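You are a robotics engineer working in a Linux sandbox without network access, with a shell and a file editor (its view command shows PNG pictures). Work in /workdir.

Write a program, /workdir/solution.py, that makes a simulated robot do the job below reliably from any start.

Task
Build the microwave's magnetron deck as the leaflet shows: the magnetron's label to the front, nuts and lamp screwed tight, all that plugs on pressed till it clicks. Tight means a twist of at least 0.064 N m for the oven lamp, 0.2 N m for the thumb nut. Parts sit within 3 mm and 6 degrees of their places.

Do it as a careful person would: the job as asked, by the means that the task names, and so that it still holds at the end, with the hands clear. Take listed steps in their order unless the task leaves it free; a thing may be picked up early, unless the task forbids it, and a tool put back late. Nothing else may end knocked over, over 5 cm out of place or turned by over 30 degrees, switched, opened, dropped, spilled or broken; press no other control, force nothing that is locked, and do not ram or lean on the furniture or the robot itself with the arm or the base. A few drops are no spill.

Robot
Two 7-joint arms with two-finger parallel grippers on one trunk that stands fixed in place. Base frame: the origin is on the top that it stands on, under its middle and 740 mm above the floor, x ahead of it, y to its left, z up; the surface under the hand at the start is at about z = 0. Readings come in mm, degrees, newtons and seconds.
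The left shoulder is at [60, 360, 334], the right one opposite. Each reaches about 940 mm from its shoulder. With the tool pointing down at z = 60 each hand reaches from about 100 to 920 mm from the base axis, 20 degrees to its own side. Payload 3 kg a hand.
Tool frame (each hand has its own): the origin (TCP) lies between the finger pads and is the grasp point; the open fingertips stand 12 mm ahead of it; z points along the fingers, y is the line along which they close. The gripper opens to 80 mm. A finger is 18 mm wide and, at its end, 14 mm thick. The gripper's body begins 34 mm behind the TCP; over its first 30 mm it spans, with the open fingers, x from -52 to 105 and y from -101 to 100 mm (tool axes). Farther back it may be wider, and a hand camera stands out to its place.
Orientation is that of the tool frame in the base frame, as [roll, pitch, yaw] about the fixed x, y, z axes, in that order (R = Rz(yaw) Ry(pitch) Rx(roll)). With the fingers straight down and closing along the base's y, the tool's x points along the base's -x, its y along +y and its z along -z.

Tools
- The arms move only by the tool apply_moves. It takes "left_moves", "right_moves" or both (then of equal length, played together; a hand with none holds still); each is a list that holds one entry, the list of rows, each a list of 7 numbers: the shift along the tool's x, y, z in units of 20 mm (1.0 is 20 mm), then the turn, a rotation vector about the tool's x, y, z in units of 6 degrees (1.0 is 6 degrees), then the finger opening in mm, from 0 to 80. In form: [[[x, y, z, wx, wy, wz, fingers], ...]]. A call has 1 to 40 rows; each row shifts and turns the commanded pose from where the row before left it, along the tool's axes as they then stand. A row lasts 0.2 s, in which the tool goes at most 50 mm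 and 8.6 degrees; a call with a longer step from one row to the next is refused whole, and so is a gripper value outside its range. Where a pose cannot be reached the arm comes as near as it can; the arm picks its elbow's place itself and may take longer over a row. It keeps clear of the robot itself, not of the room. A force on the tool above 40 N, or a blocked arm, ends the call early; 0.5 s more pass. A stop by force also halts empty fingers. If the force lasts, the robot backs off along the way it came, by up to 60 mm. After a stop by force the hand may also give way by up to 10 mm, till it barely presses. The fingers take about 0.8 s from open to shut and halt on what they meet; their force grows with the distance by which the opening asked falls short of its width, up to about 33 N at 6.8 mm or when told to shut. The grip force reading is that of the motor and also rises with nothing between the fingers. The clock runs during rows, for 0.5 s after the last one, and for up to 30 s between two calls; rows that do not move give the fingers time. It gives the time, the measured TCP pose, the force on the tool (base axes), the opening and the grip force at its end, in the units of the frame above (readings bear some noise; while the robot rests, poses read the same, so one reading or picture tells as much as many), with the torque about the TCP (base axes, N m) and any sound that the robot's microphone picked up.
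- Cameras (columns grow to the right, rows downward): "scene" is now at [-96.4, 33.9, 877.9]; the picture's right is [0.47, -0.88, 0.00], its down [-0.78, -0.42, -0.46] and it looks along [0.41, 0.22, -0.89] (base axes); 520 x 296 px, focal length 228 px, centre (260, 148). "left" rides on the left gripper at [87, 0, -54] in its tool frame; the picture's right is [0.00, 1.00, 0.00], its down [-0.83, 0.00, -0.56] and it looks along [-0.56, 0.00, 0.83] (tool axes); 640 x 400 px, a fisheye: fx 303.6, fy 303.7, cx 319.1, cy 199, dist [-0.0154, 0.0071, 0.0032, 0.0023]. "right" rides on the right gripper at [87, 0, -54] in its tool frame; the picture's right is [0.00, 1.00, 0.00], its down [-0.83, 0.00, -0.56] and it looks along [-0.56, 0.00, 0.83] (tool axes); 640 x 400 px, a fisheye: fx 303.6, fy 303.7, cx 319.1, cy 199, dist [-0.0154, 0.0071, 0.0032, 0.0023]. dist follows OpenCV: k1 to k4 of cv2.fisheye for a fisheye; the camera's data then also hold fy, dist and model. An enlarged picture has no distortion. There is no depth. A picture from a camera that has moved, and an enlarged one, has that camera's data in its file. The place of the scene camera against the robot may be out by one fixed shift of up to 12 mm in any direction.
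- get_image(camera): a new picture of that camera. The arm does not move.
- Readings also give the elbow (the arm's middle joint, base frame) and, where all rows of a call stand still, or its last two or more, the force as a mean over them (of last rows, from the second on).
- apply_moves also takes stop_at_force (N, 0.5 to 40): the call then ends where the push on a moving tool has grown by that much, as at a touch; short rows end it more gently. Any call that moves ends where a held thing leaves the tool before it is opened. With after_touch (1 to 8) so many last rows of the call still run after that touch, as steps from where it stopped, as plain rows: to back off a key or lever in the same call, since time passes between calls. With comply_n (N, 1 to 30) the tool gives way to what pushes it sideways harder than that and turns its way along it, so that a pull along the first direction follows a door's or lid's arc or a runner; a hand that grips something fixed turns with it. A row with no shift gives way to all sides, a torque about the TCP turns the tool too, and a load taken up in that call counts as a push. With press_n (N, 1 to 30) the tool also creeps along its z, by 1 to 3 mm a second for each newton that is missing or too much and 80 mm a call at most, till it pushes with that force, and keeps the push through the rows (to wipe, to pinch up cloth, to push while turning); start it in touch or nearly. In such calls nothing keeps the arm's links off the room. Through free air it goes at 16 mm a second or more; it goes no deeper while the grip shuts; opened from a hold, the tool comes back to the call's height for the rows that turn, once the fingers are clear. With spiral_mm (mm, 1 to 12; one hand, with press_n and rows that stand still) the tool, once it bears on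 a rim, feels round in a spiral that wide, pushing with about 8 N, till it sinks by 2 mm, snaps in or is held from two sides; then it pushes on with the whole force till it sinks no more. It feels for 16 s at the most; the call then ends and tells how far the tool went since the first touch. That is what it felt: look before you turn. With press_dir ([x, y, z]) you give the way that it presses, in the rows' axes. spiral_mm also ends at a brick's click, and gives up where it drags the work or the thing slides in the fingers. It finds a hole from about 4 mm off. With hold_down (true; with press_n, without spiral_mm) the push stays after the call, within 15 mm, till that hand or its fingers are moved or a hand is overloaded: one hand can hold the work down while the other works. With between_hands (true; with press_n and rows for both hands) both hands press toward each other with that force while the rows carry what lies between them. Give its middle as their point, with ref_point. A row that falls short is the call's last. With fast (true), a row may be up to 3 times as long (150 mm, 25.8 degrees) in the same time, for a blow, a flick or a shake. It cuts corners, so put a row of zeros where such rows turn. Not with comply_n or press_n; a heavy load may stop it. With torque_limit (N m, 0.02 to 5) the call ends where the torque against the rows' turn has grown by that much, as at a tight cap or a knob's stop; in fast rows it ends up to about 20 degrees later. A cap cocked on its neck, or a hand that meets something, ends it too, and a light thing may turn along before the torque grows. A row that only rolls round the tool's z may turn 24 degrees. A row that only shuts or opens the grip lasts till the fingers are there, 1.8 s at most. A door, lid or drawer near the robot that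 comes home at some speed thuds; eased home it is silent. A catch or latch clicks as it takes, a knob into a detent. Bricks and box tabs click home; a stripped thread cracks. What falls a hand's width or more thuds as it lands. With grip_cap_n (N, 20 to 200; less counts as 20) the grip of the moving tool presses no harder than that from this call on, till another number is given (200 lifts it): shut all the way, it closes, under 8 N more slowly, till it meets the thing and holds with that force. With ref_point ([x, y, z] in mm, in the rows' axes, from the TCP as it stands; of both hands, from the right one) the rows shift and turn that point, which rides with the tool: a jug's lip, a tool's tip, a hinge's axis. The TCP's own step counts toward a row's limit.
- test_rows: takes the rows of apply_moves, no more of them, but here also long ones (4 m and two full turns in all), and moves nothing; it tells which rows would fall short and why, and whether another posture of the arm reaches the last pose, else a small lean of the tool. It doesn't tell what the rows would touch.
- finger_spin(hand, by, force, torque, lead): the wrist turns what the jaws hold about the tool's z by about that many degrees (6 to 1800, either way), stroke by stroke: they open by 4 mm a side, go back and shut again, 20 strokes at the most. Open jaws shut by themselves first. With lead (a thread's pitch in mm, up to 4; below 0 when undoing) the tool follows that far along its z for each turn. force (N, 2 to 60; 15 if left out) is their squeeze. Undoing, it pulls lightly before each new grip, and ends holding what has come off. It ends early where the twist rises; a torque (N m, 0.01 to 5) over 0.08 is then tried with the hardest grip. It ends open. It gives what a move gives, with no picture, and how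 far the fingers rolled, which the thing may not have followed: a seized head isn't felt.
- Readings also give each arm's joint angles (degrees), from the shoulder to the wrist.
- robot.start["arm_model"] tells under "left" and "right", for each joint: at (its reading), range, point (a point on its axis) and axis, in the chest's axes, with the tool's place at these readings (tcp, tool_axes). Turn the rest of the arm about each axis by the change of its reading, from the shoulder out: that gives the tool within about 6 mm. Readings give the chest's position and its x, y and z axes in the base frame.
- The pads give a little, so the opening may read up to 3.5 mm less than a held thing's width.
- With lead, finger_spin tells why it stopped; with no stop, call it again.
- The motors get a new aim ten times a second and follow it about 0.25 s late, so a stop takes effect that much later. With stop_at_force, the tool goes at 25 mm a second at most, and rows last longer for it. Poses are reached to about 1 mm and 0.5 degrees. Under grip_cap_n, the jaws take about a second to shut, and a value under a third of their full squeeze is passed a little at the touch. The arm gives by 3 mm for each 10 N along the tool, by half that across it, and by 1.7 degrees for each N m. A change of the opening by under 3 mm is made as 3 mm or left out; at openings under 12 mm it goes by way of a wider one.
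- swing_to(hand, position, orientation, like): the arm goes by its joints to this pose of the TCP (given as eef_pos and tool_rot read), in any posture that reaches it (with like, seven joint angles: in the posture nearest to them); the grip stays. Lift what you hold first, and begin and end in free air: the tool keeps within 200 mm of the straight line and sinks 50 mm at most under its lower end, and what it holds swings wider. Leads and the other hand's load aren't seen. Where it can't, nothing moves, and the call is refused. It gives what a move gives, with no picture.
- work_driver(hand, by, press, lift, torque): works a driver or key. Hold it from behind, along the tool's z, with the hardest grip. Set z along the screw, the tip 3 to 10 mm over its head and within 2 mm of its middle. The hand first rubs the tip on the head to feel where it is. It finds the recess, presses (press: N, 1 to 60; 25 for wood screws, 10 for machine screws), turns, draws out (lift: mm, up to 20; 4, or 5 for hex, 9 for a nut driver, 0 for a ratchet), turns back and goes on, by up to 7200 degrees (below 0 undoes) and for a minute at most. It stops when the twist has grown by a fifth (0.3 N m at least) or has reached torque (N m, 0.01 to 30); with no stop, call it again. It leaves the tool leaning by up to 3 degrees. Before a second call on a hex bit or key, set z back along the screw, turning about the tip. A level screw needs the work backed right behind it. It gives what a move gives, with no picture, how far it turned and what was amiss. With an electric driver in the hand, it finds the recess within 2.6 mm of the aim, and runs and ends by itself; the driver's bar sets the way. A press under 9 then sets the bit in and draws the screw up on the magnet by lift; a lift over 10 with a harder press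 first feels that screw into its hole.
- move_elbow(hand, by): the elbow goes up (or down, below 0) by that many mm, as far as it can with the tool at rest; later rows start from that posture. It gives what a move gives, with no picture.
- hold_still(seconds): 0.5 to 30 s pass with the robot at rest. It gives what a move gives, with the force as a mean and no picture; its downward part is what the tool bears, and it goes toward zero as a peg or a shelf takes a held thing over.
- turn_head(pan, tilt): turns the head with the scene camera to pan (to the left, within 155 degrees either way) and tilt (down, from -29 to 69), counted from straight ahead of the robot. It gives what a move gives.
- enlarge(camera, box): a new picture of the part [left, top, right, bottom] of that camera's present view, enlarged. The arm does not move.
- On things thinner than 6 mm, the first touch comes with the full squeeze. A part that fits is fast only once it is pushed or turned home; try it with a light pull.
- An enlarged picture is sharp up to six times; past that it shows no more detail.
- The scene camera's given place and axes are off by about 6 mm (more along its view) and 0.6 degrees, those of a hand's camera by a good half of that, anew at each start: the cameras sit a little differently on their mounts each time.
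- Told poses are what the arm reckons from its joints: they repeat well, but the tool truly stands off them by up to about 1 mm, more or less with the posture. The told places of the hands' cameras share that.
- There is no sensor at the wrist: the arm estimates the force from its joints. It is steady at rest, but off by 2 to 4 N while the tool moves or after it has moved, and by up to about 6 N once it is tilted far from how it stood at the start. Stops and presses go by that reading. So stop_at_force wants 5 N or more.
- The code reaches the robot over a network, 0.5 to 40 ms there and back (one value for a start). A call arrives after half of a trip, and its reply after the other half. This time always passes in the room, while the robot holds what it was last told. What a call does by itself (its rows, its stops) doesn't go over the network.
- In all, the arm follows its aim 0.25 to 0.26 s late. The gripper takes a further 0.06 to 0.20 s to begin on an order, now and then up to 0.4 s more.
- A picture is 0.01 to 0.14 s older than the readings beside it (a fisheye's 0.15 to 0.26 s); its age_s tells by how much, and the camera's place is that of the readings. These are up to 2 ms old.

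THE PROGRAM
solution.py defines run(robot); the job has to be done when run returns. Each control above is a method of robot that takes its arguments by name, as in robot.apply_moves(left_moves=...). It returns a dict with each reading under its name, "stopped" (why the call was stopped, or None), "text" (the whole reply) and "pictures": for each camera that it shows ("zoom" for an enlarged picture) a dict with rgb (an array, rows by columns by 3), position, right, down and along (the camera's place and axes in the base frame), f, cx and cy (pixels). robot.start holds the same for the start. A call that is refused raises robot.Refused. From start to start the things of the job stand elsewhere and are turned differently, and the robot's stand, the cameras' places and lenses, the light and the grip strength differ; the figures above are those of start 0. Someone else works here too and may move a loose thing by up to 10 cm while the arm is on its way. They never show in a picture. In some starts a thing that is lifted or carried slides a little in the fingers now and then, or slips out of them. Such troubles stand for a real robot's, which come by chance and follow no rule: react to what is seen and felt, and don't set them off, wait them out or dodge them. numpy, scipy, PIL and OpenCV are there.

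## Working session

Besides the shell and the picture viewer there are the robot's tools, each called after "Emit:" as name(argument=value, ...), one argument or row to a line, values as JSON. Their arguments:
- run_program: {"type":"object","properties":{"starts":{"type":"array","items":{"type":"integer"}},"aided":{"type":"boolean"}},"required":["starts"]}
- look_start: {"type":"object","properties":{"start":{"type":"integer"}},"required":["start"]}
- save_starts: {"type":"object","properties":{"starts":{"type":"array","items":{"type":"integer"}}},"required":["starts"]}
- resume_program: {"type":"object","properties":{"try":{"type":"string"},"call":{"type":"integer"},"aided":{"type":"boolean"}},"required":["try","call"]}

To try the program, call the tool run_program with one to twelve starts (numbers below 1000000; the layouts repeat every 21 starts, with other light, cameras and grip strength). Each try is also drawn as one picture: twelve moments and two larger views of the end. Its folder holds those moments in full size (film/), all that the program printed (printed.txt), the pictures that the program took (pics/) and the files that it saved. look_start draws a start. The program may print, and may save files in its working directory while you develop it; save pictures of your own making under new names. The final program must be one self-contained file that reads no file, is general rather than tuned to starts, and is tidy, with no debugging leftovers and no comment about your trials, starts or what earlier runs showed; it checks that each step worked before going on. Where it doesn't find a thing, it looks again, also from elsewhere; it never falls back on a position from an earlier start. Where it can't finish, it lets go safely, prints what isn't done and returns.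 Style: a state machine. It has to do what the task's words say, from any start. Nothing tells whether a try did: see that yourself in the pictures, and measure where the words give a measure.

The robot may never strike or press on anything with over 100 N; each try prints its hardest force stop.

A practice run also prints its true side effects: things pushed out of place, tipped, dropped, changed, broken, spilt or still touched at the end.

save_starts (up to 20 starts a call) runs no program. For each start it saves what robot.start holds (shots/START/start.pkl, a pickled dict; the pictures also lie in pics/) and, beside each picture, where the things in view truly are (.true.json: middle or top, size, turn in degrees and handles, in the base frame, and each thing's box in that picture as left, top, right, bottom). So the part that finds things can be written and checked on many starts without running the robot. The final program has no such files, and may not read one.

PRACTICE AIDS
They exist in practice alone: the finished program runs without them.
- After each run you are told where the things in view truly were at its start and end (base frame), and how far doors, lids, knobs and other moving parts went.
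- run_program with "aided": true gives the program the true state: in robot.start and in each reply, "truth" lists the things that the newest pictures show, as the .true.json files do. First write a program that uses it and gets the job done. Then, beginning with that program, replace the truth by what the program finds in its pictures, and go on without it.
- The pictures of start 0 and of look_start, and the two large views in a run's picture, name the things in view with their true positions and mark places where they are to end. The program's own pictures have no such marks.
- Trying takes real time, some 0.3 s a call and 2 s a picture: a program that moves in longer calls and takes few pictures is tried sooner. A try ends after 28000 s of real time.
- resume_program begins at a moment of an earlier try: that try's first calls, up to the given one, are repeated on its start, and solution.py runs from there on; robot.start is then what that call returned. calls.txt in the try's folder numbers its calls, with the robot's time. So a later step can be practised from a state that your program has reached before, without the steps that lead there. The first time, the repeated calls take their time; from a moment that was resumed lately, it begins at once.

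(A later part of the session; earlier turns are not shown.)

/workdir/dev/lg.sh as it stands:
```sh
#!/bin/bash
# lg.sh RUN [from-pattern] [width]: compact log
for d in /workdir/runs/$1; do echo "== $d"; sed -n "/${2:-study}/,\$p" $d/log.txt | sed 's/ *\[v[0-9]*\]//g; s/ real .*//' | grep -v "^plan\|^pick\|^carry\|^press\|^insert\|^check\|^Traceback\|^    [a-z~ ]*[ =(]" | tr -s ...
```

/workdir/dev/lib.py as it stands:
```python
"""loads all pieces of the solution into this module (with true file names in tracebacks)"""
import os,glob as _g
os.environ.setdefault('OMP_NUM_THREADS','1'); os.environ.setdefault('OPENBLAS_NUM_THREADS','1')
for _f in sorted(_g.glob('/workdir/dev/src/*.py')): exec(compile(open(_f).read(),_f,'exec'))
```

```bash
cd /workdir/dev; ./lg.sh '021_start13' 'study' 200 | grep -v "^ part"; ./lg.sh '021_start3' 'study 2' 300| grep -v "^ part"; ./lg.sh '021_start4' 'study' 200| grep -v "^ part\|^ in hand\|^ grip"
```

```text
== /workdir/runs/021_start13
study 0 gasket t=100.70
 study 0.69 [1.3 0.3] [478. 170. 19.] [ 0. -0. 1.]
 TRUE [478. 170. 19.] yaw -90.0 tilt 0 mine [ 0.1 -0.5 -0.3] 
 plan 6.0 right lean 0 width 41.5 direct True open 56 56 way 2 2
 gripped 39.9 of 41.5 [0.6 0.4]
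 in hand 0.63 (0.63, next 0.50) [-0.2 -0.5 -0.9] [-3.4 -0.1 0. ] base 0.49 0.49 [0.3 1.3 0.2] [ 0.01 -0.11 0.03]
 in hand 0.63 (0.63, next 0.50) [ 0.4 -0.1 -0.2] [-0.3 0.2 0. ] base 0.50 0.50 [0.3 1.3 0.2] [-0. -0.09 0.03]
 off [-0.3 -0.2 6.4] [ 0.1 -0.2 0.2] down to 2.0 [-2.5 -0.4 1.3]
 check 0.63 share 1.00 base 0.52 0.53 [0.2 1.1 0.1] [ 0.05 -0.03 -0.01]
 verdict [ 0.7 -0.2 0.3] [-0.2 -0.4 0. ] False
 TRUE [317. 165. 38.] yaw -90.0 tilt 0 mine [ 0.3 -0.3 0.1] 
study 1 magnetron t=188.00
 study 0.54 [0.7 0. ] [318. 344. 65.] [0. 0. 1.]
 TRUE [318. 344. 65.] yaw -85.0 tilt 0 mine [-0.1 0.2 -0.1] yaw -85
 plan 4.6 right lean 0 width 50 direct True open 64 64 way 2 2
 gripped 50.2 of 50.0 [0.9 0.3]
 in hand 0.55 (0.55, next 0.21) [-0. 0.4 0.1] [ 0.6 -0.2 -0.3] base 0.70 0.70 [0.1 0.5 0.8] [ 0.19 -0.03 0.04]
 in hand 0.53 (0.53, next 0.23) [ 0.3 0.1 -0.2] [-0.1 0.1 -0. ] base 0.65 0.65 [0.2 0.7 0.7] [0.16 0.03 0.06]
 off [-0.2 -0.2 22.8] [0.2 0.3 0.2] down to -0.5 [ 0.3 -0.6 -4.2]
 check 0.55 share 0.99 base 0.63 0.63 [0.3 0.8 0.3] [0.11 0.11 0.06]
 verdict [-0.2 -0.3 -0.5] [ 0.1 -0.2 -0.1] False
 TRUE [318. 166. 73.] yaw -91.0 tilt 0 mine [-0.7 -0.2 -0.7] yaw -91
study 2 lid t=260.90
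 study 0.67 [1.5 0.3] [254. 481. 11.] [-0.01 -0. 1. ]
 TRUE [255. 481. 12.] yaw -103.0 tilt 0 mine [-0.7 0.3 -0.4] yaw 77
 plan 9.8 left lean 24 width 16 direct True open 30 30 way 2 2
 gripped 15.1 of 16.0 [0.4 0.3]
 in hand 0.68 (0.68, next 0.39) [ 0.4 -0.2 0.2] [-0.2 -0.1 -0.1] base 0.60 0.58 [ 0.3 -0.3 0.4] [ 0.39 0.23 -0.09]
 in hand 0.77 (0.77, next 0.44) [-0.3 -0.3 -0.1] [-0. 0.2 -0. ] base 0.58 0.58 [ 0.3 -0.5 0.4] [ 0.56 0.23 -0.06]
 off [ 0.4 -0.2 11.1] [0. 0.4 0.1] down to 1.4 [-0.5 2. 2.9]
 pressed to 0.0 [-5.5 2.8 19.8] True
 check 0.70 share 0.92 base 0.63 0.63 [ 0.6 -0.3 0.4] [ 0.03 -0. 0.04]
 verdict [-0.1 0.1 -0.2] [-0.4 0.1 -0.1] True
 TRUE [318. 182. 129.] yaw -91.0 tilt 0 mine [-0.4 0. -1. ] yaw -91
study 3 cutout t=317.10
 study 0.56 [1.2 3.1] [572. 401. 8.] [-0.98 0.22 -0.01]
 TRUE [571. 401. 10.] yaw -60.0 tilt 90 mine [ 0.6 -0.4 -0.4] 
 plan 20.7 left lean 90 width 19 direct False open 28 33 way 2 2
 gripped 17.8 of 19.0 [0.5 0.1]
set_down 3 cutout t=358.40
 in hand 0.63 (0.63, next 0.50) [-0.6 -0.1 0.5] [ 0.4 -0.8 0.3]study 3 cutout t=373.20
 study 0.61 [4.7 0.7] [606. 481. 9.] [-1. 0.01 -0.01]
 TRUE [605. 482. 10.] yaw 135.0 tilt 90 mine [ 0.6 -0.6 -0.4] 
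 plan 9.1 left lean -58 width 19 direct True open 33 33 way 2 2
 gripped 18.1 of 19.0 [0.1 0.4]
 in hand 0.58 (0.58, next 0.46) [-0.4 0.2 -0.3] [-0.5 -0.1 0.1] base 0.54 0.54 [ 0.1 -0.2 0.1] [0.28 0.16 0.06]
 in hand 0.69 (0.69, next 0.55) [ 0.3 -0. 0. ] [ 0.1 0.1 -0.1] base 0.52 0.37 [ 0. -0.2 0.1] [0.26 0.12 0.04]
 off [ 0.8 -0.3 8.6] [0.2 0.1 0.1] down to 1.0 [3.3 1.4 8.6]
 pressed to -0.2 [ 0. 1.3 21.3] True
 check 0.58 share 0.95 base 0.56 0.55 [-0.3 -1. 0.1] [ 0.27 0.15 -0.2 ]
 verdict [-0.2 0. -0. ] [ 0.3 -2.5 0. ] True
 TRUE [317. 135. 108.] yaw -81.0 tilt 0 mine [-0.4 0.9 -0.8] 
study 4 nut t=430.10
 study 0.63 [0.9 1.8] [ 244. -293. 15.] [-0.01 -0. 1. ]
 TRUE [ 245. -292. 16.] yaw -106.0 tilt 0 mine [-0.7 -0.5 -0.7] 
 plan 9.1 right lean 32 width 25.5 direct True open 40 40 way 2 2
 gripped 26.2 of 25.5 [0.2 0.2]
 in hand 0.58 (0.58, next 0.46) [-0.6 -1.1 0.3] [ 1.2 -0.2 -0.5] base 0.61 0.61 [ 0.4 1.5 -0.1] [ 0.12 -0.1 0.05]
 in hand 0.63 (0.63, next 0.51) [ 0. 0.2 -0.2] [-0.2 -0.2 0.2] base 0.61 0.61 [ 0.4 1.5 -0.1] [ 0.12 -0.1 0.05]
 off [-0.3 -0. 18.4] [-0. -0.2 -0.3] down to 5.7 [ 1.9 -0.8 1.4]
 check 0.52 share 1.00 base 0.62 0.63 [ 0.5 1.4 -0.4] [ 0.09 -0.04 0.02]
 verdict [-0.1 -0.4 6.3] [-0.2 -0.3 0. ] False
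 TRUE [243. 168. 57.] yaw 44.0 tilt 0 mine [-0.4 -1. -0.2] 
screw 4 nut t=524.80
 stroke 13.4 right lean -24 span 45.0 open 34.5 way 2
 base 0.49 0.50 [-0.5 0.7 0.5] [ 0.07 -0.04 -0.05]
 base 0.51 0.52 [-0.5 0.7 0.4] [ 0.06 -0.04 -0.04]
 0.11 -0.02 0.08 0.11 0.02 0.07 0.15 0.02 0.14 0.27 -0.02 0.12 0.12 0.05 0.10 0.13 -0.04 0.03 0.01 0.19 0.07 -0.09 -0.10 -0.05 0.17 -0.03 0.10 0.07 0.20 0.04 0.15 0.11 0.07 0.14 0.03 0.17 0.09 0.06 0.
 check 0.52 share 0.95 base 0.44 0.40 [-0.1 0.7 0.8] [ 0.15 0.01 -0.09]
 verdict [-0.5 1.1 -0.7] [ 0.2 -0.3 0. ] True
 TRUE [243. 167. 50.] yaw 8.0 tilt 0 mine [-0.4 0. 0.6] 
finish -1 t=852.90
report -1 t=862.00
The magnetron deck is built.
end t=862.00
== /workdir/runs/021_start3
study 2 nut t=264.20
 study 0.64 [0.4 0.8] [ 296. -109. 16.] [0.01 0. 1. ]
 TRUE [ 296. -109. 16.] yaw -91.0 tilt 0 mine [ 0.4 -0.1 -0.3] 
 plan 16.4 left lean 0 width 25.5 direct True open 40 40 way 2 5
 gripped 25.7 of 25.5 [1. 0.7]
 in hand 0.64 (0.64, next 0.51) [ 0.3 -0.2 1. ] [ 0. -1.4 -0. ] base 0.61 0.62 [ 0.9 -0.1 -0. ] [-0.02 -0.04 -0.03]
 TRUE [250. 479. 132.] yaw 126.0 tilt 1 mine [-0.2 -0.5 -0.4] 
 at [249. 478.6 143.1] [ 1.9 -1.8 -0.1]
SETBACK left hand would fall short: row 1, 2 (row 1: the arm would meet the robot's body; short by 30.0 mm and 1.0 degrees; no clear posture reaches the last pose from here; it does with the tool turned by [-14.0, 6.0, 0.0] degrees about the base axes)
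recover 2 nut t=334.60
replan 2 nut t=334.60
set_down 2 nut t=334.60
 in hand 0.64 (0.64, next 0.52) [-0.6 -0.3 0.3] [ 0. -0.1 -0.1]study 2 nut t=371.60
 study 0.71 [0.6 0.8] [490. 779. 7.] [ 0. -0.01 1. ]
 TRUE [489. 780. 8.] yaw 15.0 tilt 0 mine [ 0.7 -0.8 -0.4] 
 plan 18.6 left lean -7 width 25.5 direct True open 40 40 way 2 3
 gripped 25.4 of 25.5 [0.3 0. ]
 REFUSED swing_to swing_to was refused: it found no way there; nothing moved [-104. 15. 95. 164. 141. -30. 10.] from [-102. 5. 49. 148. 104. -4. -12.] [226. 445. 116.] [246. 762. 157.]
 in hand 0.62 (0.62, next 0.50) [0.4 0. 0.6] [-0.2 -0.1 -0. ] base 0.67 0.67 [ 0.6 0.2 -0.1] [-0.01 -0.03 -0.05]
 in hand 0.45 (0.45, next 0.36) [-0.2 -0.4 -0.3] [0.1 0. 0.1] base 0.67 0.67 [ 0.6 0.2 -0.1] [-0.01 -0.03 -0.05]
 off [-0.1 0.2 18.4] [ 0.1 -0.1 0. ] down to 5.6 [-0.3 -1. 0.4]
 check 0.84 share 0.17 base 0.00 0.00 [0. 0. 0.] [0. 0. 0.]
 TRUE [233. 386. 57.] yaw 132.0 tilt 0 mine [ 0.1 0.3 -0.7] 
 at [224.8 444.9 115.9] [-1.5 -0.9 0. ]
SETBACK the nut does not sit right
recover 2 nut t=436.40
study 2 nut t=436.40
 study 0.64 [1.6 0.4] [232. 386. 58.] [ 0. -0. 1.]
 base 0.50 0.50 [ 0.1 -0.5 0.2] [ 0.14 -0.08 0.11]
 verdict [-0.6 -0.6 6.3] [-0.1 -0.1 0. ] False
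 TRUE [233. 386. 57.] yaw 132.0 tilt 0 mine [-0.1 -0.3 0.5] 
screw 2 nut t=467.60
end t=467.60
== /workdir/runs/021_start4
study 0 gasket t=100.20
 study 0.68 [0.8 0.3] [478. 270. 19.] [ 0. -0. 1.]
 TRUE [478. 270. 19.] yaw -90.0 tilt 0 mine [-0.3 -0.4 0.1] 
 plan 6.0 right lean 0 width 41.5 direct True open 56 56 way 2 2
 REFUSED apply_moves the part slipped out of the fingers
 TRUE [478. 270. 19.] yaw -90.0 tilt 0 mine [-0.7 -0. 19.5] 
 at [477.5 270.1 50.6] [-1.6 1.1 -1.2]
SETBACK the part slipped out of the fingers
recover 0 gasket t=168.20
study 0 gasket t=172.20
 TRUE [479. 267. 21.] yaw -89.0 tilt 13 mine [-1.7 3. 17.5] 
 at [502.4 261.3 181.5] [-1.8 0. -0.9]
SETBACK the gasket is not where it was
recover 0 gasket t=185.90
search 0 gasket t=185.90
study 0 gasket t=204.10
 study 0.72 [0.4 0.2] [479. 267. 21.] [-0.11 0.2 0.97]
 TRUE [479. 267. 21.] yaw -89.0 tilt 13 mine [ 0.1 0.1 -0.3] 
 plan 11.1 left lean 0 width 41.5 direct True open 56 56 way 2 2
 REFUSED swing_to swing_to was refused: it found no way there; nothing moved [ -42. 16. 79. 153. 144. -28. -112.] from [-25. 15. 54. 150. 91. -7. -75.] [293. 245. 120.] [460. 220. 106.]
 REFUSED apply_moves the part slipped out of the fingers
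 TRUE [292. 245. 108.] yaw -60.0 tilt 1 mine [ 1.5 -0.6 -47.6] 
 at [294.4 244.6 72.2] [ 0. -0.3 0.9]
SETBACK the part slipped out of the fingers
recover 0 gasket t=253.60
study 0 gasket t=259.20
 REFUSED swing_to swing_to was refused: it found no way there; nothing moved [ -9. -64. 95. 157. 29. 68. -9.] from [-30. -73. 87. 174. 85. 73. -24.] [240. 151. 157.] [293. 245. 120.]
 TRUE [292. 245. 108.] yaw -60.0 tilt 1 mine [ 1.5 -0.6 -47.6] 
 at [251.4 189.5 138.4] [-0.1 0.4 -1.3]
SETBACK the arm did not get there: None
recover 0 gasket t=264.10
study 0 gasket t=264.10
 study 0.72 [22.2 0.2] [293. 245. 38.] [-0. -0. 1.]
 base 0.53 0.53 [-0.3 -0.2 -0.6] [-0.05 -0.13 0.03]
 verdict [-0.2 -0.1 0.5] [-0.3 -0.1 0. ] False
 TRUE [293. 245. 38.] yaw -60.0 tilt 0 mine [0.2 0.2 0.8] 
study 1 magnetron t=277.90
 study 0.53 [0.3 0.1] [330. 452. 65.] [-0. -0. 1.]
 TRUE [330. 452. 65.] yaw -105.0 tilt 0 mine [-0.4 0.2 0. ] yaw -105
 plan 7.4 right lean -18 width 58 direct True open 72 72 way 3 2
 off [ 0.1 -0.3 22.7] [-0. 0. 0.1] down to -1.5 [-0.9 -1. -5.5]
 check 0.54 share 0.98 base 0.53 0.54 [0. 0.2 0.9] [-0.16 -0.02 0.05]
 verdict [-0.6 0.5 -0.5] [0.1 0.2 0. ] False
 TRUE [294. 246. 73.] yaw -91.0 tilt 0 mine [-0.2 -0.6 -0.1] yaw -91
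study 2 lid t=357.70
 study 0.49 [0.6 0.7] [238. 583. 12.] [-0. -0. 1.]
 TRUE [238. 583. 12.] yaw 180.0 tilt 0 mine [-0.4 -0.2 -0.3] yaw -0
 plan 8.9 left lean 24 width 16 direct True open 30 30 way 2 2
 off [-0.1 -0.3 11.2] [-0.1 0.4 -0.3] down to 0.3 [-1.2 0.6 -3.7]
 check 0.72 share 0.90 base 0.65 0.65 [ 0.4 0.3 -0. ] [-0.4 0.16 0.14]
 verdict [-0.1 0. -0.2] [ 0.2 0.1 -0.5] True
 TRUE [295. 262. 129.] yaw 89.0 tilt 0 mine [-1.1 -0.8 -0.4] yaw -91
study 3 cutout t=409.70
 study 0.63 [1.6 2.5] [465. 79. 9.] [-1. 0.02 0.01]
 TRUE [465. 80. 10.] yaw -113.0 tilt 90 mine [ 0.2 -0.7 -0.4] 
 plan 11.5 left lean 68 width 19 direct True open 33 33 way 4 2
 TRUE [465. 80. 10.] yaw -113.0 tilt 90 mine [ 0.1 -1. -0.8] 
 at [509.4 92.7 111.8] [ 0.1 0. -1.2]
SETBACK the hand met something
recover 3 cutout t=432.60
study 3 cutout t=435.10
 study 0.64 [0.7 1. ] [465. 79. 10.] [ 1. -0.04 -0.01]
 TRUE [465. 80. 10.] yaw -113.0 tilt 90 mine [ 0.2 -0.7 -0.2] 
 plan 12.8 right lean 80 width 19 direct True open 33 33 way 2 2
 off [0.4 0.1 9.2] [0. 0.1 0.4] down to -0.2 [ 0.1 -0.5 5.6]
 pressed to -1.4 [-1.8 -6.9 20.9] True
 check 0.67 share 0.85 base 0.53 0.53 [ 0.2 -0.2 -0.7] [0.06 0.19 0. ]
 verdict [-0.4 -0. -1.1] [0. 0.4 0. ] True
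 TRUE [294. 215. 108.] yaw -77.0 tilt 0 mine [-0.7 0.3 -0.5] 
study 4 capacitor t=505.30
 study 0.57 [1.3 0.9] [ 397. -349. 45.] [-0. 0. 1.]
 TRUE [ 398. -349. 45.] yaw -47.0 tilt 0 mine [-1.1 -0.1 0.1] yaw -47
 plan 2.7 left lean 0 width 31.5 direct True open 46 46 way 2 2
 off [-0.5 -0.1 25. ] [0. 0.1 0.2] down to 1.2 [ 0.1 1.2 -0.4]
 check 0.54 share 0.83 base 0.79 0.79 [0.2 0. 0.2] [ 0.09 -0.03 -0.01]
 verdict [-1.2 0.3 0.2] [-0. 0.7 -0.2] False
 TRUE [350. -30. 57.] yaw -91.0 tilt 0 mine [-0.2 -0.2 -0.4] yaw -91
study 5 boot t=573.30
 REFUSED swing_to swing_to was refused: it found no way there; nothing moved [ 50. 33. 28. 105. -2. 76. 86.] from [ 45. 26. 31. 115. -1. 66. 18.] [ 160. -159. 133.] [ 162. -143. 142.]
 study 0.66 [0.5 2.7] [124. -92. 9.] [-0. -0. 1.]
 plan 3.1 left lean 0 width 20 direct True open 34 34 way 2 2
 off [ 0.2 -0. 12.8] [-0.2 0.1 -0.1] down to 1.7 [-0.5 -1.3 0.6]
 pressed to 0.3 [-3.8 4.1 21.5] True
 check 0.72 share 1.00 base 0.56 0.57 [0.3 0.6 0.4] [0.22 0.07 0.46]
 verdict [0.4 0. 0. ] [0. 0.4 0.4] True
 TRUE [350. -30. 102.] yaw 90.0 tilt 0 mine [-0.2 -0.7 -1.4] yaw -91
finish -1 t=627.00
report -1 t=632.60
The magnetron deck is built.
end t=632.60
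```

```bash
cd /workdir; ls; ls dev dev/src; wc -l dev/src/*.py; cat solution.py
```

```text
dev
pics
runs
shots
solution.py
start0
dev:
__pycache__
a_geom_old.py
all.sh
c_fit_old.py
calib.pkl
calib2.pkl
ck.py
colours.pkl
data.py
deck.pkl
deck2.pkl
deck3.pkl
ex.py
exp1.py
fake.py
fit_deck.py
fit_fing.py
fit_parts.py
fits.pkl
harness.py
kin.py
lg.sh
lib.py
meas.py
models.py
mont.py
mup.py
parts.pkl
pfit.py
refit.py
src
src_v1
src_v2
sv.py
t1.py
t2.py
t3.py
tcol.py
tdet.py
tplan.py
tstroke.py
world0.pkl
world1.pkl
world2.pkl
world3.pkl
world4.pkl
world5.pkl
world6.pkl
world7.pkl
world8.pkl
world9.pkl

dev/src:
a_geom.py
b_shapes.py
c_fit.py
c_search.py
d_arm.py
e_body.py
f_plan.py
g_steps.py
h_job.py
   264 dev/src/a_geom.py
   203 dev/src/b_shapes.py
   212 dev/src/c_fit.py
   256 dev/src/c_search.py
   255 dev/src/d_arm.py
   262 dev/src/e_body.py
   263 dev/src/f_plan.py
    42 dev/src/g_steps.py
   545 dev/src/h_job.py
  2302 total
import sys,os; sys.path.insert(0,'/workdir/dev')
import harness,exp1
from lib import *
ORD={1:[0,1,4,7],13:[2,3,9,10,5],5:[15,16,17],4:[2,3,9,10,15,16],3:[2,3,5]}
def run(robot):
    k=int(os.getcwd().split('start')[-1])
    if k in (8,19): return exp1.probe(robot,'right',k)
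    if k in (1,5): Job.tighten=exp1.tighten
    harness.drive(robot, patch=lambda j: setattr(j,'steps',[j.steps[i] for i in ORD[k]]), stop=lambda j,s: k==3 and s=='screw' and j.setbacks>2)
```

```bash
cd /workdir/dev; cat src/h_job.py
```

```text
# ---------------------------------------------------------------------------
# The job, as a state machine: each state returns the next
# ---------------------------------------------------------------------------

SURVEY_SPOTS = ((470, 700), (170, 700), (470, 380), (190, 380), (190, 70), (470, 70), (470, -240), (190, -240),
                (170, -560), (470, -560))
PARTS = {MAGNETRON: 1, MOTOR: 1, DUCT: 1, LID: 1, WHEEL: 1, CAPACITOR: 1, RELAY: 1, GASKET: 1, BOOT: 1, LAMP: 1,
         CUTOUT: 1, FUSE: 1, NUT: 4, GROMMET: 2}
TOUCH = 8.0
MOST_SETBACKS = 4


def from_above(slant, avoided=()):
    """Rates directions to look from: best at this slant, and well away from those already used."""
    return lambda direction: (abs(angle(direction, Z) - slant) / 13
                              + sum(max(0, 55 - angle(direction, used)) / 10 for used in avoided))


def around(centre, radius):
    return centre + radius * np.vstack([X, -X, Y, -Y, Z, -Z])


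def corners_of(thing):
    return move(thing.pose, thing.kind.shape.corners)


class Job:
    """`source` and `goal` are the stances in which the part is taken up and put down; `direct` tells that the goal is
    its seat, and `target` is where the hand has seen that seat."""

    def __init__(self, robot):
        self.body = Body(robot)
        self.steps = leaflet_steps()
        self.step = self.part = self.hand = self.grip = self.source = self.goal = self.target = None
        self.direct, self.astray = True, False
        self.views, self.tried, self.refuted = [], [], []
        self.setbacks = self.misses = 0

    def run(self):
        state = self.rise
        while state:
            try:
                state = state()
            except Setback as setback:
                state = self.after(setback)

    def after(self, setback):
        """The state that follows a setback."""
        print('SETBACK', setback)  # dev
        self.setbacks += 1
        if self.grip:
            self.tried.append((self.grip, self.hand))
        if self.setbacks <= MOST_SETBACKS:
            return self.recover
        print(f'Giving up: {setback}')
        return self.give_up

    # -- What is where

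    def others(self, *left_out):
        return [thing for thing in self.body.things if thing not in left_out and thing.kind is not UNKNOWN]

    def fitted(self):
        return [step.part for step in self.steps if step.part]

    def loose(self, kind):
        return [thing for thing in self.body.known(kind) if thing not in self.fitted()]

    def base(self):
        return self.body.known(self.step.base)[0]

    def seat(self):
        return self.base().pose @ self.step.seat

    def look_round(self, points, distance, count, slant=35, border=0):
        """Pictures of the points from several sides, and from yet others after each setback."""
        views = []
        used = [DIRECTIONS[k] for k in self.body.random.integers(len(DIRECTIONS), size=min(self.setbacks, 2))]
        for _ in range(count):
            views.append(self.body.look(points, distance, from_above(slant, used), border=border))
            used.append(views[-1].pose[:3, 3] - points.mean(0))
        return views

    def take_stock(self, views, kinds):
        """Adds the things of these kinds that are missing and show in the views."""
        body = self.body

        def allowed(place):
            return body.on_table(place) and sum(np.linalg.norm((place - spot)[:2]) < 25 for spot in self.refuted) < 2

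        for kind in kinds:
            missing = PARTS.get(kind, 1) - len(body.known(kind))
            if missing > 0:
                body.things += [thing for _, thing in detect(kind, views, self.others(), allowed, missing)]

    def sight_part(self):
        """Takes a picture of the loose part and sets its pose by that and the earlier ones."""
        part, others = self.part, self.others(self.part)
        view = self.body.picture(self.hand, corners_of(part), 0.3, slop=0.1)
        alone, sightings = refine(part, [view], others, narrowing(3.5, 0.9), (3, 3, 1), 0.5)
        print('  part %.2f share %.2f' % (agreement(sightings), sightings[0].share), end='')  # dev
        if sightings[0].share > 0.25:
            if agreement(sightings) < 0.25:
                raise Setback(f'the {part.kind.name} is not where it was')
            for earlier in self.views:
                earlier.slop = max(earlier.slop, 0.4 if earlier.hand is view.hand else 3.0)
            self.views.append(view)
            found, _ = refine(alone, self.views, others, narrowing(3.5, 0.7), 1.5, 2)
            print('', (found.middle - part.middle).round(1), np.round(part.kind.misfit(found.pose, part.pose), 1), end='')  # dev
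            part.pose = part.kind.nearest(found.pose, part.pose)
        print()  # dev

    def sight_load(self, view):
        """Finds how the part lies in the fingers; it may have slid down or swung between them."""
        hand, fits = self.hand, []
        down = unit(-hand.pose[2, :3] * [1, 0, 1])
        for slide, swing in [(0, 0), *itertools.product((0, 4, 8), (-18, -6, 6, 18)), (4, 0), (8, 0), (-4, 0)]:
            path = [frame(slide * down) @ turn(Y, swing), Play((1.0, 0.4, 0.7), (1.5, 5, 1.5)), hand.hold]
            held = Sighting(view, hand.load.kind.shape, [inv(view.pose) @ view.cover[0].pose, *path], (), view.cover[1])
            agreed = adjust([held], narrowing(2.5, 0.6))
            fits.append((agreed * (0.8 if fits else 1), product(path)))
        agreed, hold = max(fits, key=lambda fit: fit[0])
        print('  in hand %.2f (%.2f, next %.2f)' % (agreed, fits[0][0], max(f[0] for f in fits[1:])), (hold @ inv(hand.hold))[:3, 3].round(1), rotvec(hold @ inv(hand.hold)).round(1), end='')  # dev
        if agreed > 0.2:
            hand.hold, hand.load.pose = hold, hand.pose @ hold

    def sight_seat(self):
        """The seat's pose by the pictures in `views`, or None if its base does not show where it was."""
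        base = self.base()
        others, stiff = self.others(base, *[hand.load for hand in self.body.hands]), base.kind is DECK
        fits = [refine(base, self.views, others, narrowing(reach, 0.6), reach / 2.5, (0.2, 0.2, reach / 12) if stiff else 1)
                for reach in (2.5, 7)]
        found, sightings = max(fits, key=lambda fit: agreement(fit[1]) * (1 if fit is fits[0] else 0.85))
        print('  base %.2f %.2f' % tuple(agreement(f[1]) for f in fits), ((found.pose @ self.step.seat)[:3, 3] - self.seat()[:3, 3]).round(1), rotvec(found.pose @ inv(base.pose)).round(2))  # dev
        return found.pose @ self.step.seat if agreement(sightings) > 0.2 else None

    def sight_target(self):
        """Takes a picture of the seat and of the part, and sets `target` by it."""
        hand, kind = self.hand, self.step.kind
        points = np.vstack([corners_of(self.part), corners_of(Thing(kind, self.target)), around(self.target[:3, 3], 25)])
        self.views.append(self.body.picture(hand, points, 0.1, slop=0.1))
        if hand.load:
            self.sight_load(self.views[-1])
        seat = self.sight_seat()
        if seat is None:
            self.astray = True
            raise Setback(f'the {self.step.base.name} is not where it was')
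        self.target = kind.nearest(seat, self.target)

    def close_in(self, stance, sight):
        """Takes the hand along the stance's way. Before and after, `sight` looks and gives the pose to make for."""
        tool = sight()
        self.body.feel(self.hand, *[offset @ tool for offset in stance.way[1:]])
        return sight()

    def height(self):
        """How far the part in the hand is over its seat."""
        return float(self.part.pose[2, 3] - self.target[2, 3])

    def penalty(self, grip, hand):
        """Grips like those that have been tried on this part come later."""
        return sum(2 + 3 * (grip is old) for old, user in self.tried if user is hand and abs(grip.lean - old.lean) < 15)

    # -- States: getting to know the table

    def rise(self):
        """Lifts both hands over everything that may stand on the table."""
        body = self.body
        for hand in body.hands:
            x, _, z = hand.pose[:3, 3]
            body.glide(hand, shift(z=420 - z) @ hand.pose, shift(min(0, 480 - x), 0, 430 - z) @ hand.pose)
        body.things = [Thing(MAST, np.eye(4)), Thing(UNKNOWN, np.eye(4)), Thing(WALL, shift(680) @ turn(Z, -90)),
                       *[Thing(LEAFLET, shift(470, y) @ turn(Z, -90)) for y in (-100, 300)]]
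        return self.survey

    def survey(self):
        """Looks over the table, sets the cameras right by the deck, and finds all things."""
        body = self.body
        views = [body.look(grid(3, 63) + [x, y, 5], 500, from_above(0)) for x, y in SURVEY_SPOTS]
        fingers = []
        for hand in body.hands:
            if all(view.hand is not hand for view in views):
                views.append(body.look(grid(3, 63) + [300, 0, 5], 500, from_above(0), [hand]))
            tips = move(hand.pose, list(itertools.product((-9, 9), (-55, 55), (-6, 12))))
            fingers.append(body.picture(hand, tips, 0.03))
            hand.mat = np.median([mat for view in views if view.hand is hand
                                  for mat in [mat_colour(view.rgb)] if mat is not None], axis=0)
        known = body.known(MAST)
        found = guesses(DECK, [Evidence(view, DECK, known) for view in views], lambda place: 50 < place[0] < 520)
        if not found:
            raise Setback('the deck is not to be seen')
        overhead = best_views(found[0][1], views, known, 4)
        deck, _ = calibrate(fingers + overhead, found[0][1], known, narrowing(20, 4))
        close = []
        for hand in body.hands[::1 if body.active is body.hands[0] else -1]:
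            used = []
            for x in (-110, 110, 0):
                points = move(deck.pose, grid(1, 100) + [x, 0, 45])
                close.append(body.look(points, 340, from_above(35, used), [hand]))
                used.append(close[-1].pose[:3, 3] - points.mean(0))
        for reaches in (narrowing(9, 3), narrowing(2.5, 0.7)):
            deck, agreed = calibrate(fingers + overhead + close, deck, known, reaches)
        if agreed < 0.35:
            raise Setback('the deck is not made out')
        _, leaflet = find_leaflet(views, known + [deck], deck)
        body.things = known + [deck, leaflet, Thing(WALL, leaflet.pose @ shift(y=207))]
        views += close
        self.take_stock(views, [NUT_TRAY])
        for _ in LONG_TRAYS:
            found = [entry for kind in LONG_TRAYS if not body.known(kind)
                     for entry in detect(kind, views, self.others(), body.on_table, yaws=np.arange(-126, -53, 12.0))]
            body.things += [max(found, key=lambda entry: entry[0])[1]] if found else []
        self.take_stock(views, [*PARTS, STAND])
        return self.choose

    def choose(self):
        """Turns to the first step that is not done, and to the nearest part for it."""
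        self.step = next((step for step in self.steps if not step.part), None)
        if self.step is None:
            return self.finish
        parts = self.loose(self.step.kind)
        if not parts:
            return self.search
        self.part = min(parts, key=lambda part: np.linalg.norm(part.middle - self.seat()[:3, 3]))
        return self.study

    def study(self):
        """Takes a close look from two sides at the part and at what lies next to it."""
        body, part, kind = self.body, self.part, self.part.kind
        radius, middle = kind.shape.radius, frame(kind.shape.centre)
        self.views = self.look_round(np.vstack([corners_of(part), around(part.middle, 32)]), 200 + radius, 2, border=0.2)
        hints = [part] + [Thing(kind, part.pose @ middle @ turn(Z, 180) @ inv(middle))] * (kind.fold == 1)
        found = detect(kind, self.views, self.others(part), lambda place: np.linalg.norm(place - part.middle) < radius + 50,
                       finest=0.9, hints=hints)
        if not found:
            body.things.remove(part)
            self.refuted.append(part.middle)
            raise Setback(f'the {kind.name} is not where it was')
        print('  study %.2f' % found[0][0], np.round(kind.misfit(part.pose, found[0][1].pose), 1), found[0][1].middle.round(), found[0][1].pose[2, :3].round(2))  # dev
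        part.pose = shift(z=max(0, -kind.shape.lowest(found[0][1].pose))) @ found[0][1].pose
        for thing in self.others(part, *self.fitted()):
            if (thing.kind in PARTS or thing.kind in TRAYS) and thing.kind.shape.distance(move(inv(thing.pose), [part.middle]))[0] < radius + 40:
                seen, sightings = refine(thing, self.views, self.others(thing), narrowing(4, 0.9), (3, 3, 1.5), 1 if thing.kind.flat else 3)
                print('    next to', thing.kind.name, '%.2f %.2f' % (agreement(sightings), max(s.share for s in sightings)), (seen.middle - thing.middle).round(1))  # dev
                if agreement(sightings) > 0.3 and max(sighting.share for sighting in sightings) > 0.2:
                    thing.pose = seen.pose
        return self.verdict() or self.plan

    def search(self):
        """Looks for a part for this step: round where it was last, then all over the table and from other sides."""
        body, kind = self.body, self.step.kind
        last = self.part.middle if self.part and self.part.kind is kind else self.seat()[:3, 3]
        spots = sorted(SURVEY_SPOTS, key=lambda spot: np.linalg.norm(spot - last[:2]))
        self.take_stock(self.look_round(grid(2, 60) + [*last[:2], 10], 400, 2, 20), [kind])
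        for slant in (15, 40):
            views = []
            for x, y in spots:
                if self.loose(kind):
                    return self.choose
                views += self.look_round(grid(3, 63) + [x, y, 5], 470, 1, slant)
                self.take_stock(views[-3:], [kind])
            body.things = [thing for thing in body.things if thing.kind not in PARTS or thing in self.fitted()]
            self.take_stock(views, dict.fromkeys([kind, *PARTS]))
        if self.loose(kind):
            return self.choose
        self.setbacks += 3
        raise Setback(f'no {kind.name} is to be seen')

    # -- States: taking a part to its seat

    def goal_sites(self):
        """The part where it is let go on its seat; a round one also in finer turns."""
        step = self.step
        height = step.bearing - 1 if step.twist else 0
        for notch in (15, 3)[:1 + (step.kind.fold == ROUND)]:
            yield Site(self.body, self.part, shift(z=height) @ self.seat(), step.entry - height + 6, notch=notch)

    def plan(self):
        """Chooses the hand and the grip; if none serves at both ends, a place to lay the part down on the way."""
        body, part = self.body, self.part
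        self.step.fast = False
        source = Site(body, part, part.pose, max(20, self.step.entry + 4), 0.55)
        for goal in self.goal_sites():
            plan = best_grip([source, goal], body.hands, self.penalty)
            if plan:
                break
        self.direct = plan is not None
        if not self.direct and best_grip([source], body.hands) and best_grip([goal], body.hands):
            plan = stopover(body, part, goal, lambda site: best_grip([source, site], body.hands, self.penalty))
        if plan is None:
            raise Setback(f'there is no way to bring the {part.kind.name} to its seat')
        self.grip, (self.source, self.goal) = plan[1]
        self.hand = self.source.hand
        print('  plan %.1f' % plan[0], self.hand.side, 'lean', self.grip.lean, 'width', self.grip.width, 'direct', self.direct, 'open %.0f %.0f' % (self.source.opening, self.goal.opening), 'way', len(self.source.way), len(self.goal.way))  # dev
        return self.pick

    def pick(self):
        """Goes down round the part with open fingers, grips it and lifts it."""
        body, hand, part, stance = self.body, self.hand, self.part, self.source
        body.travel(hand, stance.joints)
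        body.open_to(hand, stance.opening)
        part.pose = part.kind.nearest(part.pose, stance.at)

        def sight():
            self.sight_part()
            return part.pose @ self.grip.tool

        tool = self.close_in(stance, sight)
        body.feel(hand, stance.way[-1] @ tool, tool)
        body.open_to(hand, 0, grip_cap_n=200)
        print('  gripped %.1f of %.1f' % (hand.opening, self.grip.width), np.round(gap(hand.pose, tool), 1))  # dev
        if abs(hand.opening + 1.5 - self.grip.width) > 4.5:
            raise Setback(f'the fingers missed the {part.kind.name}')
        hold = inv(hand.pose) @ part.pose
        seated = hold @ self.grip.tool
        hand.load, hand.hold = part, shift(y=-seated[1, 3]) @ align(seated[:3, 1], Y) @ hold
        if body.glide(hand, hand.trail[-1], step=5, stop_at_force=20)['stopped']:
            hand.load, self.step.fast = None, self.step.clicks
            raise Setback(f'the {part.kind.name} does not come free')
        hand.trail.pop()
        self.misses = 0
        return self.carry if self.direct else self.set_down

    def replan(self):
        """Chooses anew where to take the part, as it now lies in the fingers."""
        body, hand = self.body, self.hand
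        body.back_out(hand)
        self.grip = Grip(inv(hand.hold), hand.opening + 1, self.grip.lean)
        for goal in self.goal_sites():
            plan = goal.stance(self.grip, hand) if self.misses < 4 else None
            if plan:
                break
        self.direct = plan is not None
        plan = plan or stopover(body, self.part, goal, lambda site: site.stance(self.grip, hand))
        if plan is None:
            raise Setback(f'there is no place to put the {self.part.kind.name}')
        self.goal = plan[1]
        return self.carry if self.direct else self.set_down

    def carry(self):
        """Brings the part over its seat."""
        body, hand, stance = self.body, self.hand, self.goal
        body.travel(hand, stance.joints)
        self.views, self.target = [], self.step.kind.nearest(self.seat(), stance.at)
        self.sight_target()
        slid, swung = gap(inv(hand.hold), self.grip.tool)
        if slid > 4 or swung > 8:
            return self.replan
        raised = frame(Z * (stance.at[2, 3] - self.seat()[2, 3]))
        body.feel(hand, *[offset @ raised @ self.target @ inv(hand.hold) for offset in stance.way[1:]])
        return self.insert

    def insert(self):
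        """Lines the part up by sight and lowers it till it bears. If it lands on a rim, tries again, then by feel."""
        body, hand, step = self.body, self.hand, self.step
        self.sight_target()
        tool = self.target @ inv(hand.hold)
        over = shift(z=step.entry + 6) @ tool
        body.ensure_reach(hand, over, shift(z=step.bearing) @ tool)
        body.feel(hand, shift(z=step.entry + 3) @ tool)
        hand.trail[-1] = over
        body.clicked = False
        print('  off', (hand.pose[:3, 3] - tool[:3, 3]).round(1), rotvec(hand.pose @ inv(tool)).round(1), end='')  # dev
        body.glide(hand, shift(z=min(step.bearing - 3, 0)) @ tool, step=1.2, stop_at_force=TOUCH)
        print('  down to %.1f' % self.height(), hand.force.round(1))  # dev
        rim = (step.entry + step.bearing) / 2
        if self.height() > rim and self.misses and not body.clicked:
            body.press(hand, 12, 3, spiral_mm=3)
            print('  spiral to %.1f' % self.height(), (hand.pose[:3, 3] - tool[:3, 3]).round(1), hand.force.round(1))  # dev
        if self.height() <= rim or body.clicked:
            return self.press
        self.misses += 1
        body.glide(hand, hand.trail.pop(), step=3)
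        if self.misses >= 4:
            raise Setback(f'the {step.kind.name} does not go in')
        return self.insert

    def press(self):
        """Pushes the part home: till it clicks, if it is one that does."""
        body, step = self.body, self.step
        if step.clicks:
            for force in (20, 30):
                if not body.clicked:
                    body.press(self.hand, force, 8)
                    print('  pressed to %.1f' % self.height(), self.hand.force.round(1), body.clicked)  # dev
            step.fast = body.clicked
        elif self.height() > step.bearing + 0.5:
            body.press(self.hand, 12, 6)
            print('  pressed to %.1f' % self.height(), self.hand.force.round(1), body.clicked)  # dev
        self.let_go()
        return self.check

    def set_down(self):
        """Lays the part on the table."""
        body, hand, stance = self.body, self.hand, self.goal
        body.travel(hand, stance.joints)
        self.sight_load(body.picture(hand, corners_of(self.part), 0.2))
        tool = stance.at @ inv(hand.hold)
        body.feel(hand, *[offset @ tool for offset in stance.way[1:]])
        hand.trail.append(hand.pose)
        body.glide(hand, shift(z=-2) @ tool, step=1.5, stop_at_force=6)
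        self.let_go()
        body.back_out(hand)
        self.setbacks += 1
        return self.study if self.setbacks <= MOST_SETBACKS else self.give_up

    def let_go(self):
        """Opens the fingers and lifts them off the part."""
        body, hand = self.body, self.hand
        hand.load = None
        body.open_to(hand, self.goal.opening)
        body.glide(hand, frame(Z * (hand.trail.pop() - hand.pose)[2, 3]) @ hand.pose, step=5)

    def screw(self):
        """Turns the part clockwise, stroke by stroke, till it is tight."""
        body, step = self.body, self.step
        for notch in (15, 2):
            plan = best_stroke(Site(body, self.part, self.seat(), step.entry + 6, notch=notch), body.hands, self.penalty)
            if plan:
                break
        else:
            raise Setback(f'there is no way to turn the {step.kind.name}')
        self.grip, self.goal, degrees = plan[1]
        self.hand = hand = self.goal.hand
        print('  stroke %.1f' % plan[0], hand.side, 'lean', self.grip.lean, 'span', degrees, 'open', self.goal.opening, 'way', len(self.goal.way))  # dev
        body.travel(hand, self.goal.joints)
        body.open_to(hand, self.goal.opening)
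        self.views, self.target = [], self.goal.at

        def sight():
            self.sight_target()
            return self.target @ self.grip.tool

        tool = self.close_in(self.goal, sight)
        body.feel(hand, self.goal.way[-1] @ tool, tool)
        axis, sink = frame(self.target[:3, 3]), 0.7 + step.lead * degrees / 360
        arc = [axis @ shift(z=sink * (0.5 - share)) @ turn(Z, -degrees * share) @ inv(axis) @ tool
               for share in np.linspace(0, 1, 1 + int(np.ceil(degrees / 7.9)))]
        body.ensure_reach(hand, *arc)
        step.fast = self.tighten(arc, degrees)
        self.let_go()
        return self.check

    def tighten(self, arc, degrees):
        body, hand, step = self.body, self.hand, self.step
        for _ in range(int((step.bearing + 2) / step.lead * 360 / degrees)):
            body.stroke(hand, arc, 0, 30 if step.twist > 0.1 else 20)
        print()  # dev
        return True

    def check(self):
        """Looks at the part from just above it and from free air."""
        body, hand, part = self.body, self.hand, self.part
        if self.step.fast:
            part.pose = self.target
        self.views = [body.picture(hand, corners_of(part), 0.4, slop=0.1)]
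        body.back_out(hand)
        self.views.append(body.picture(hand, np.vstack([corners_of(part), around(part.middle, 40)]), 0.2, slop=0.1))
        found, sightings = refine(part, self.views, self.others(part), narrowing(3, 0.7), 2, 3)
        print('  check %.2f share %.2f' % (agreement(sightings), max(s.share for s in sightings)), end='')  # dev
        part.pose = found.pose
        state = agreement(sightings) > 0.25 and self.verdict()
        if not state:
            raise Setback(f'the {part.kind.name} does not sit right')
        return state

    def verdict(self):
        """The next state if the views show the part on its seat, else None."""
        step, part = self.step, self.part
        seat = self.sight_seat() if gap(part.pose, self.seat())[0] < 30 else None
        if seat is None:
            return None
        offset = part.kind.nearest(inv(seat) @ part.pose, np.eye(4))
        print('  verdict', offset[:3, 3].round(1), rotvec(offset).round(1), step.fast)  # dev
        if step.twist and not step.fast and part.kind.same(offset, shift(z=np.clip(offset[2, 3], 0, step.bearing + 2)), 3, 10):
            part.pose = self.seat() @ shift(z=offset[2, 3])
            return self.screw
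        if not (part.kind.same(offset, np.eye(4), 3, 8) if step.fast
                else not step.clicks and not step.twist and part.kind.same(offset, np.eye(4), 2.5, 4.5)):
            return None
        part.pose, step.part = self.seat() @ (np.eye(4) if step.fast else offset), part
        self.setbacks, self.grip, self.tried, self.refuted = 0, None, [], []
        for hand in self.body.hands:
            hand.arm.shunned = []
        return self.choose

    # -- States: setbacks, and the end

    def recover(self):
        """Gets the hands back to free air, and takes the step up again."""
        for hand in self.body.hands:
            if hand.trail and not hand.load:
                self.body.open_to(hand, min(WIDE, max(hand.asked, self.grip.width + 6)))
            self.body.back_out(hand)
        if self.step is None:
            return self.finish if self.fitted() else self.survey
        if self.astray:
            return self.locate
        if any(hand.load for hand in self.body.hands):
            return self.replan
        return self.study if self.part in self.loose(self.step.kind) else self.search

    def locate(self):
        """Finds the deck anew, and with it all that is fitted."""
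        deck, fits = self.body.known(DECK)[0], []
        views = self.look_round(corners_of(deck), 450, 2, 15, 0.2)
        others = self.others(deck, *self.fitted())
        found = guesses(DECK, [Evidence(view, DECK, others) for view in views], self.body.on_table)
        for guess in [deck] + [thing for _, thing in found[:3]]:
            riders = [Thing(part.kind, guess.pose @ inv(deck.pose) @ part.pose) for part in self.fitted()]
            fits.append(refine(guess, views, others + riders, narrowing(15, 1.5), *DECK.slack))
        change = max(fits, key=lambda fit: agreement(fit[1]))[0].pose @ inv(deck.pose)
        print('  deck', [round(agreement(f[1]), 2) for f in fits], (move(change, deck.middle) - deck.middle).round(1), rotvec(change).round(2))  # dev
        on_deck = [part for part in self.loose(self.step.kind) if gap(part.pose, self.seat())[0] < 15]
        for thing in [deck, *self.fitted(), *on_deck]:
            thing.pose = change @ thing.pose
        self.astray = False
        return self.recover

    def finish(self):
        """Takes both hands away from the work."""
        for hand in self.body.hands[::1 if self.body.active is self.body.hands[0] else -1]:
            self.body.travel(hand, PARKED)
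        return self.report

    def give_up(self):
        """Lowers what is held till it bears, lets go, and leaves."""
        body, hand = self.body, self.hand or self.body.active
        with contextlib.suppress(Setback):
            if hand.load:
                hand.trail.append(hand.pose)
                body.glide(hand, shift(z=-2 - hand.load.kind.shape.lowest(hand.load.pose)) @ hand.pose, step=5, stop_at_force=6)
                hand.load = None
        with contextlib.suppress(Setback):
            body.open_to(hand, min(WIDE, hand.opening + 10))
            self.finish()
        return self.report

    def report(self):
        undone = [step.kind.name for step in self.steps if not step.part]
        print('Not done: ' + ', '.join(undone) if undone else 'The magnetron deck is built.')


def run(robot):
    Job(robot).run()
```

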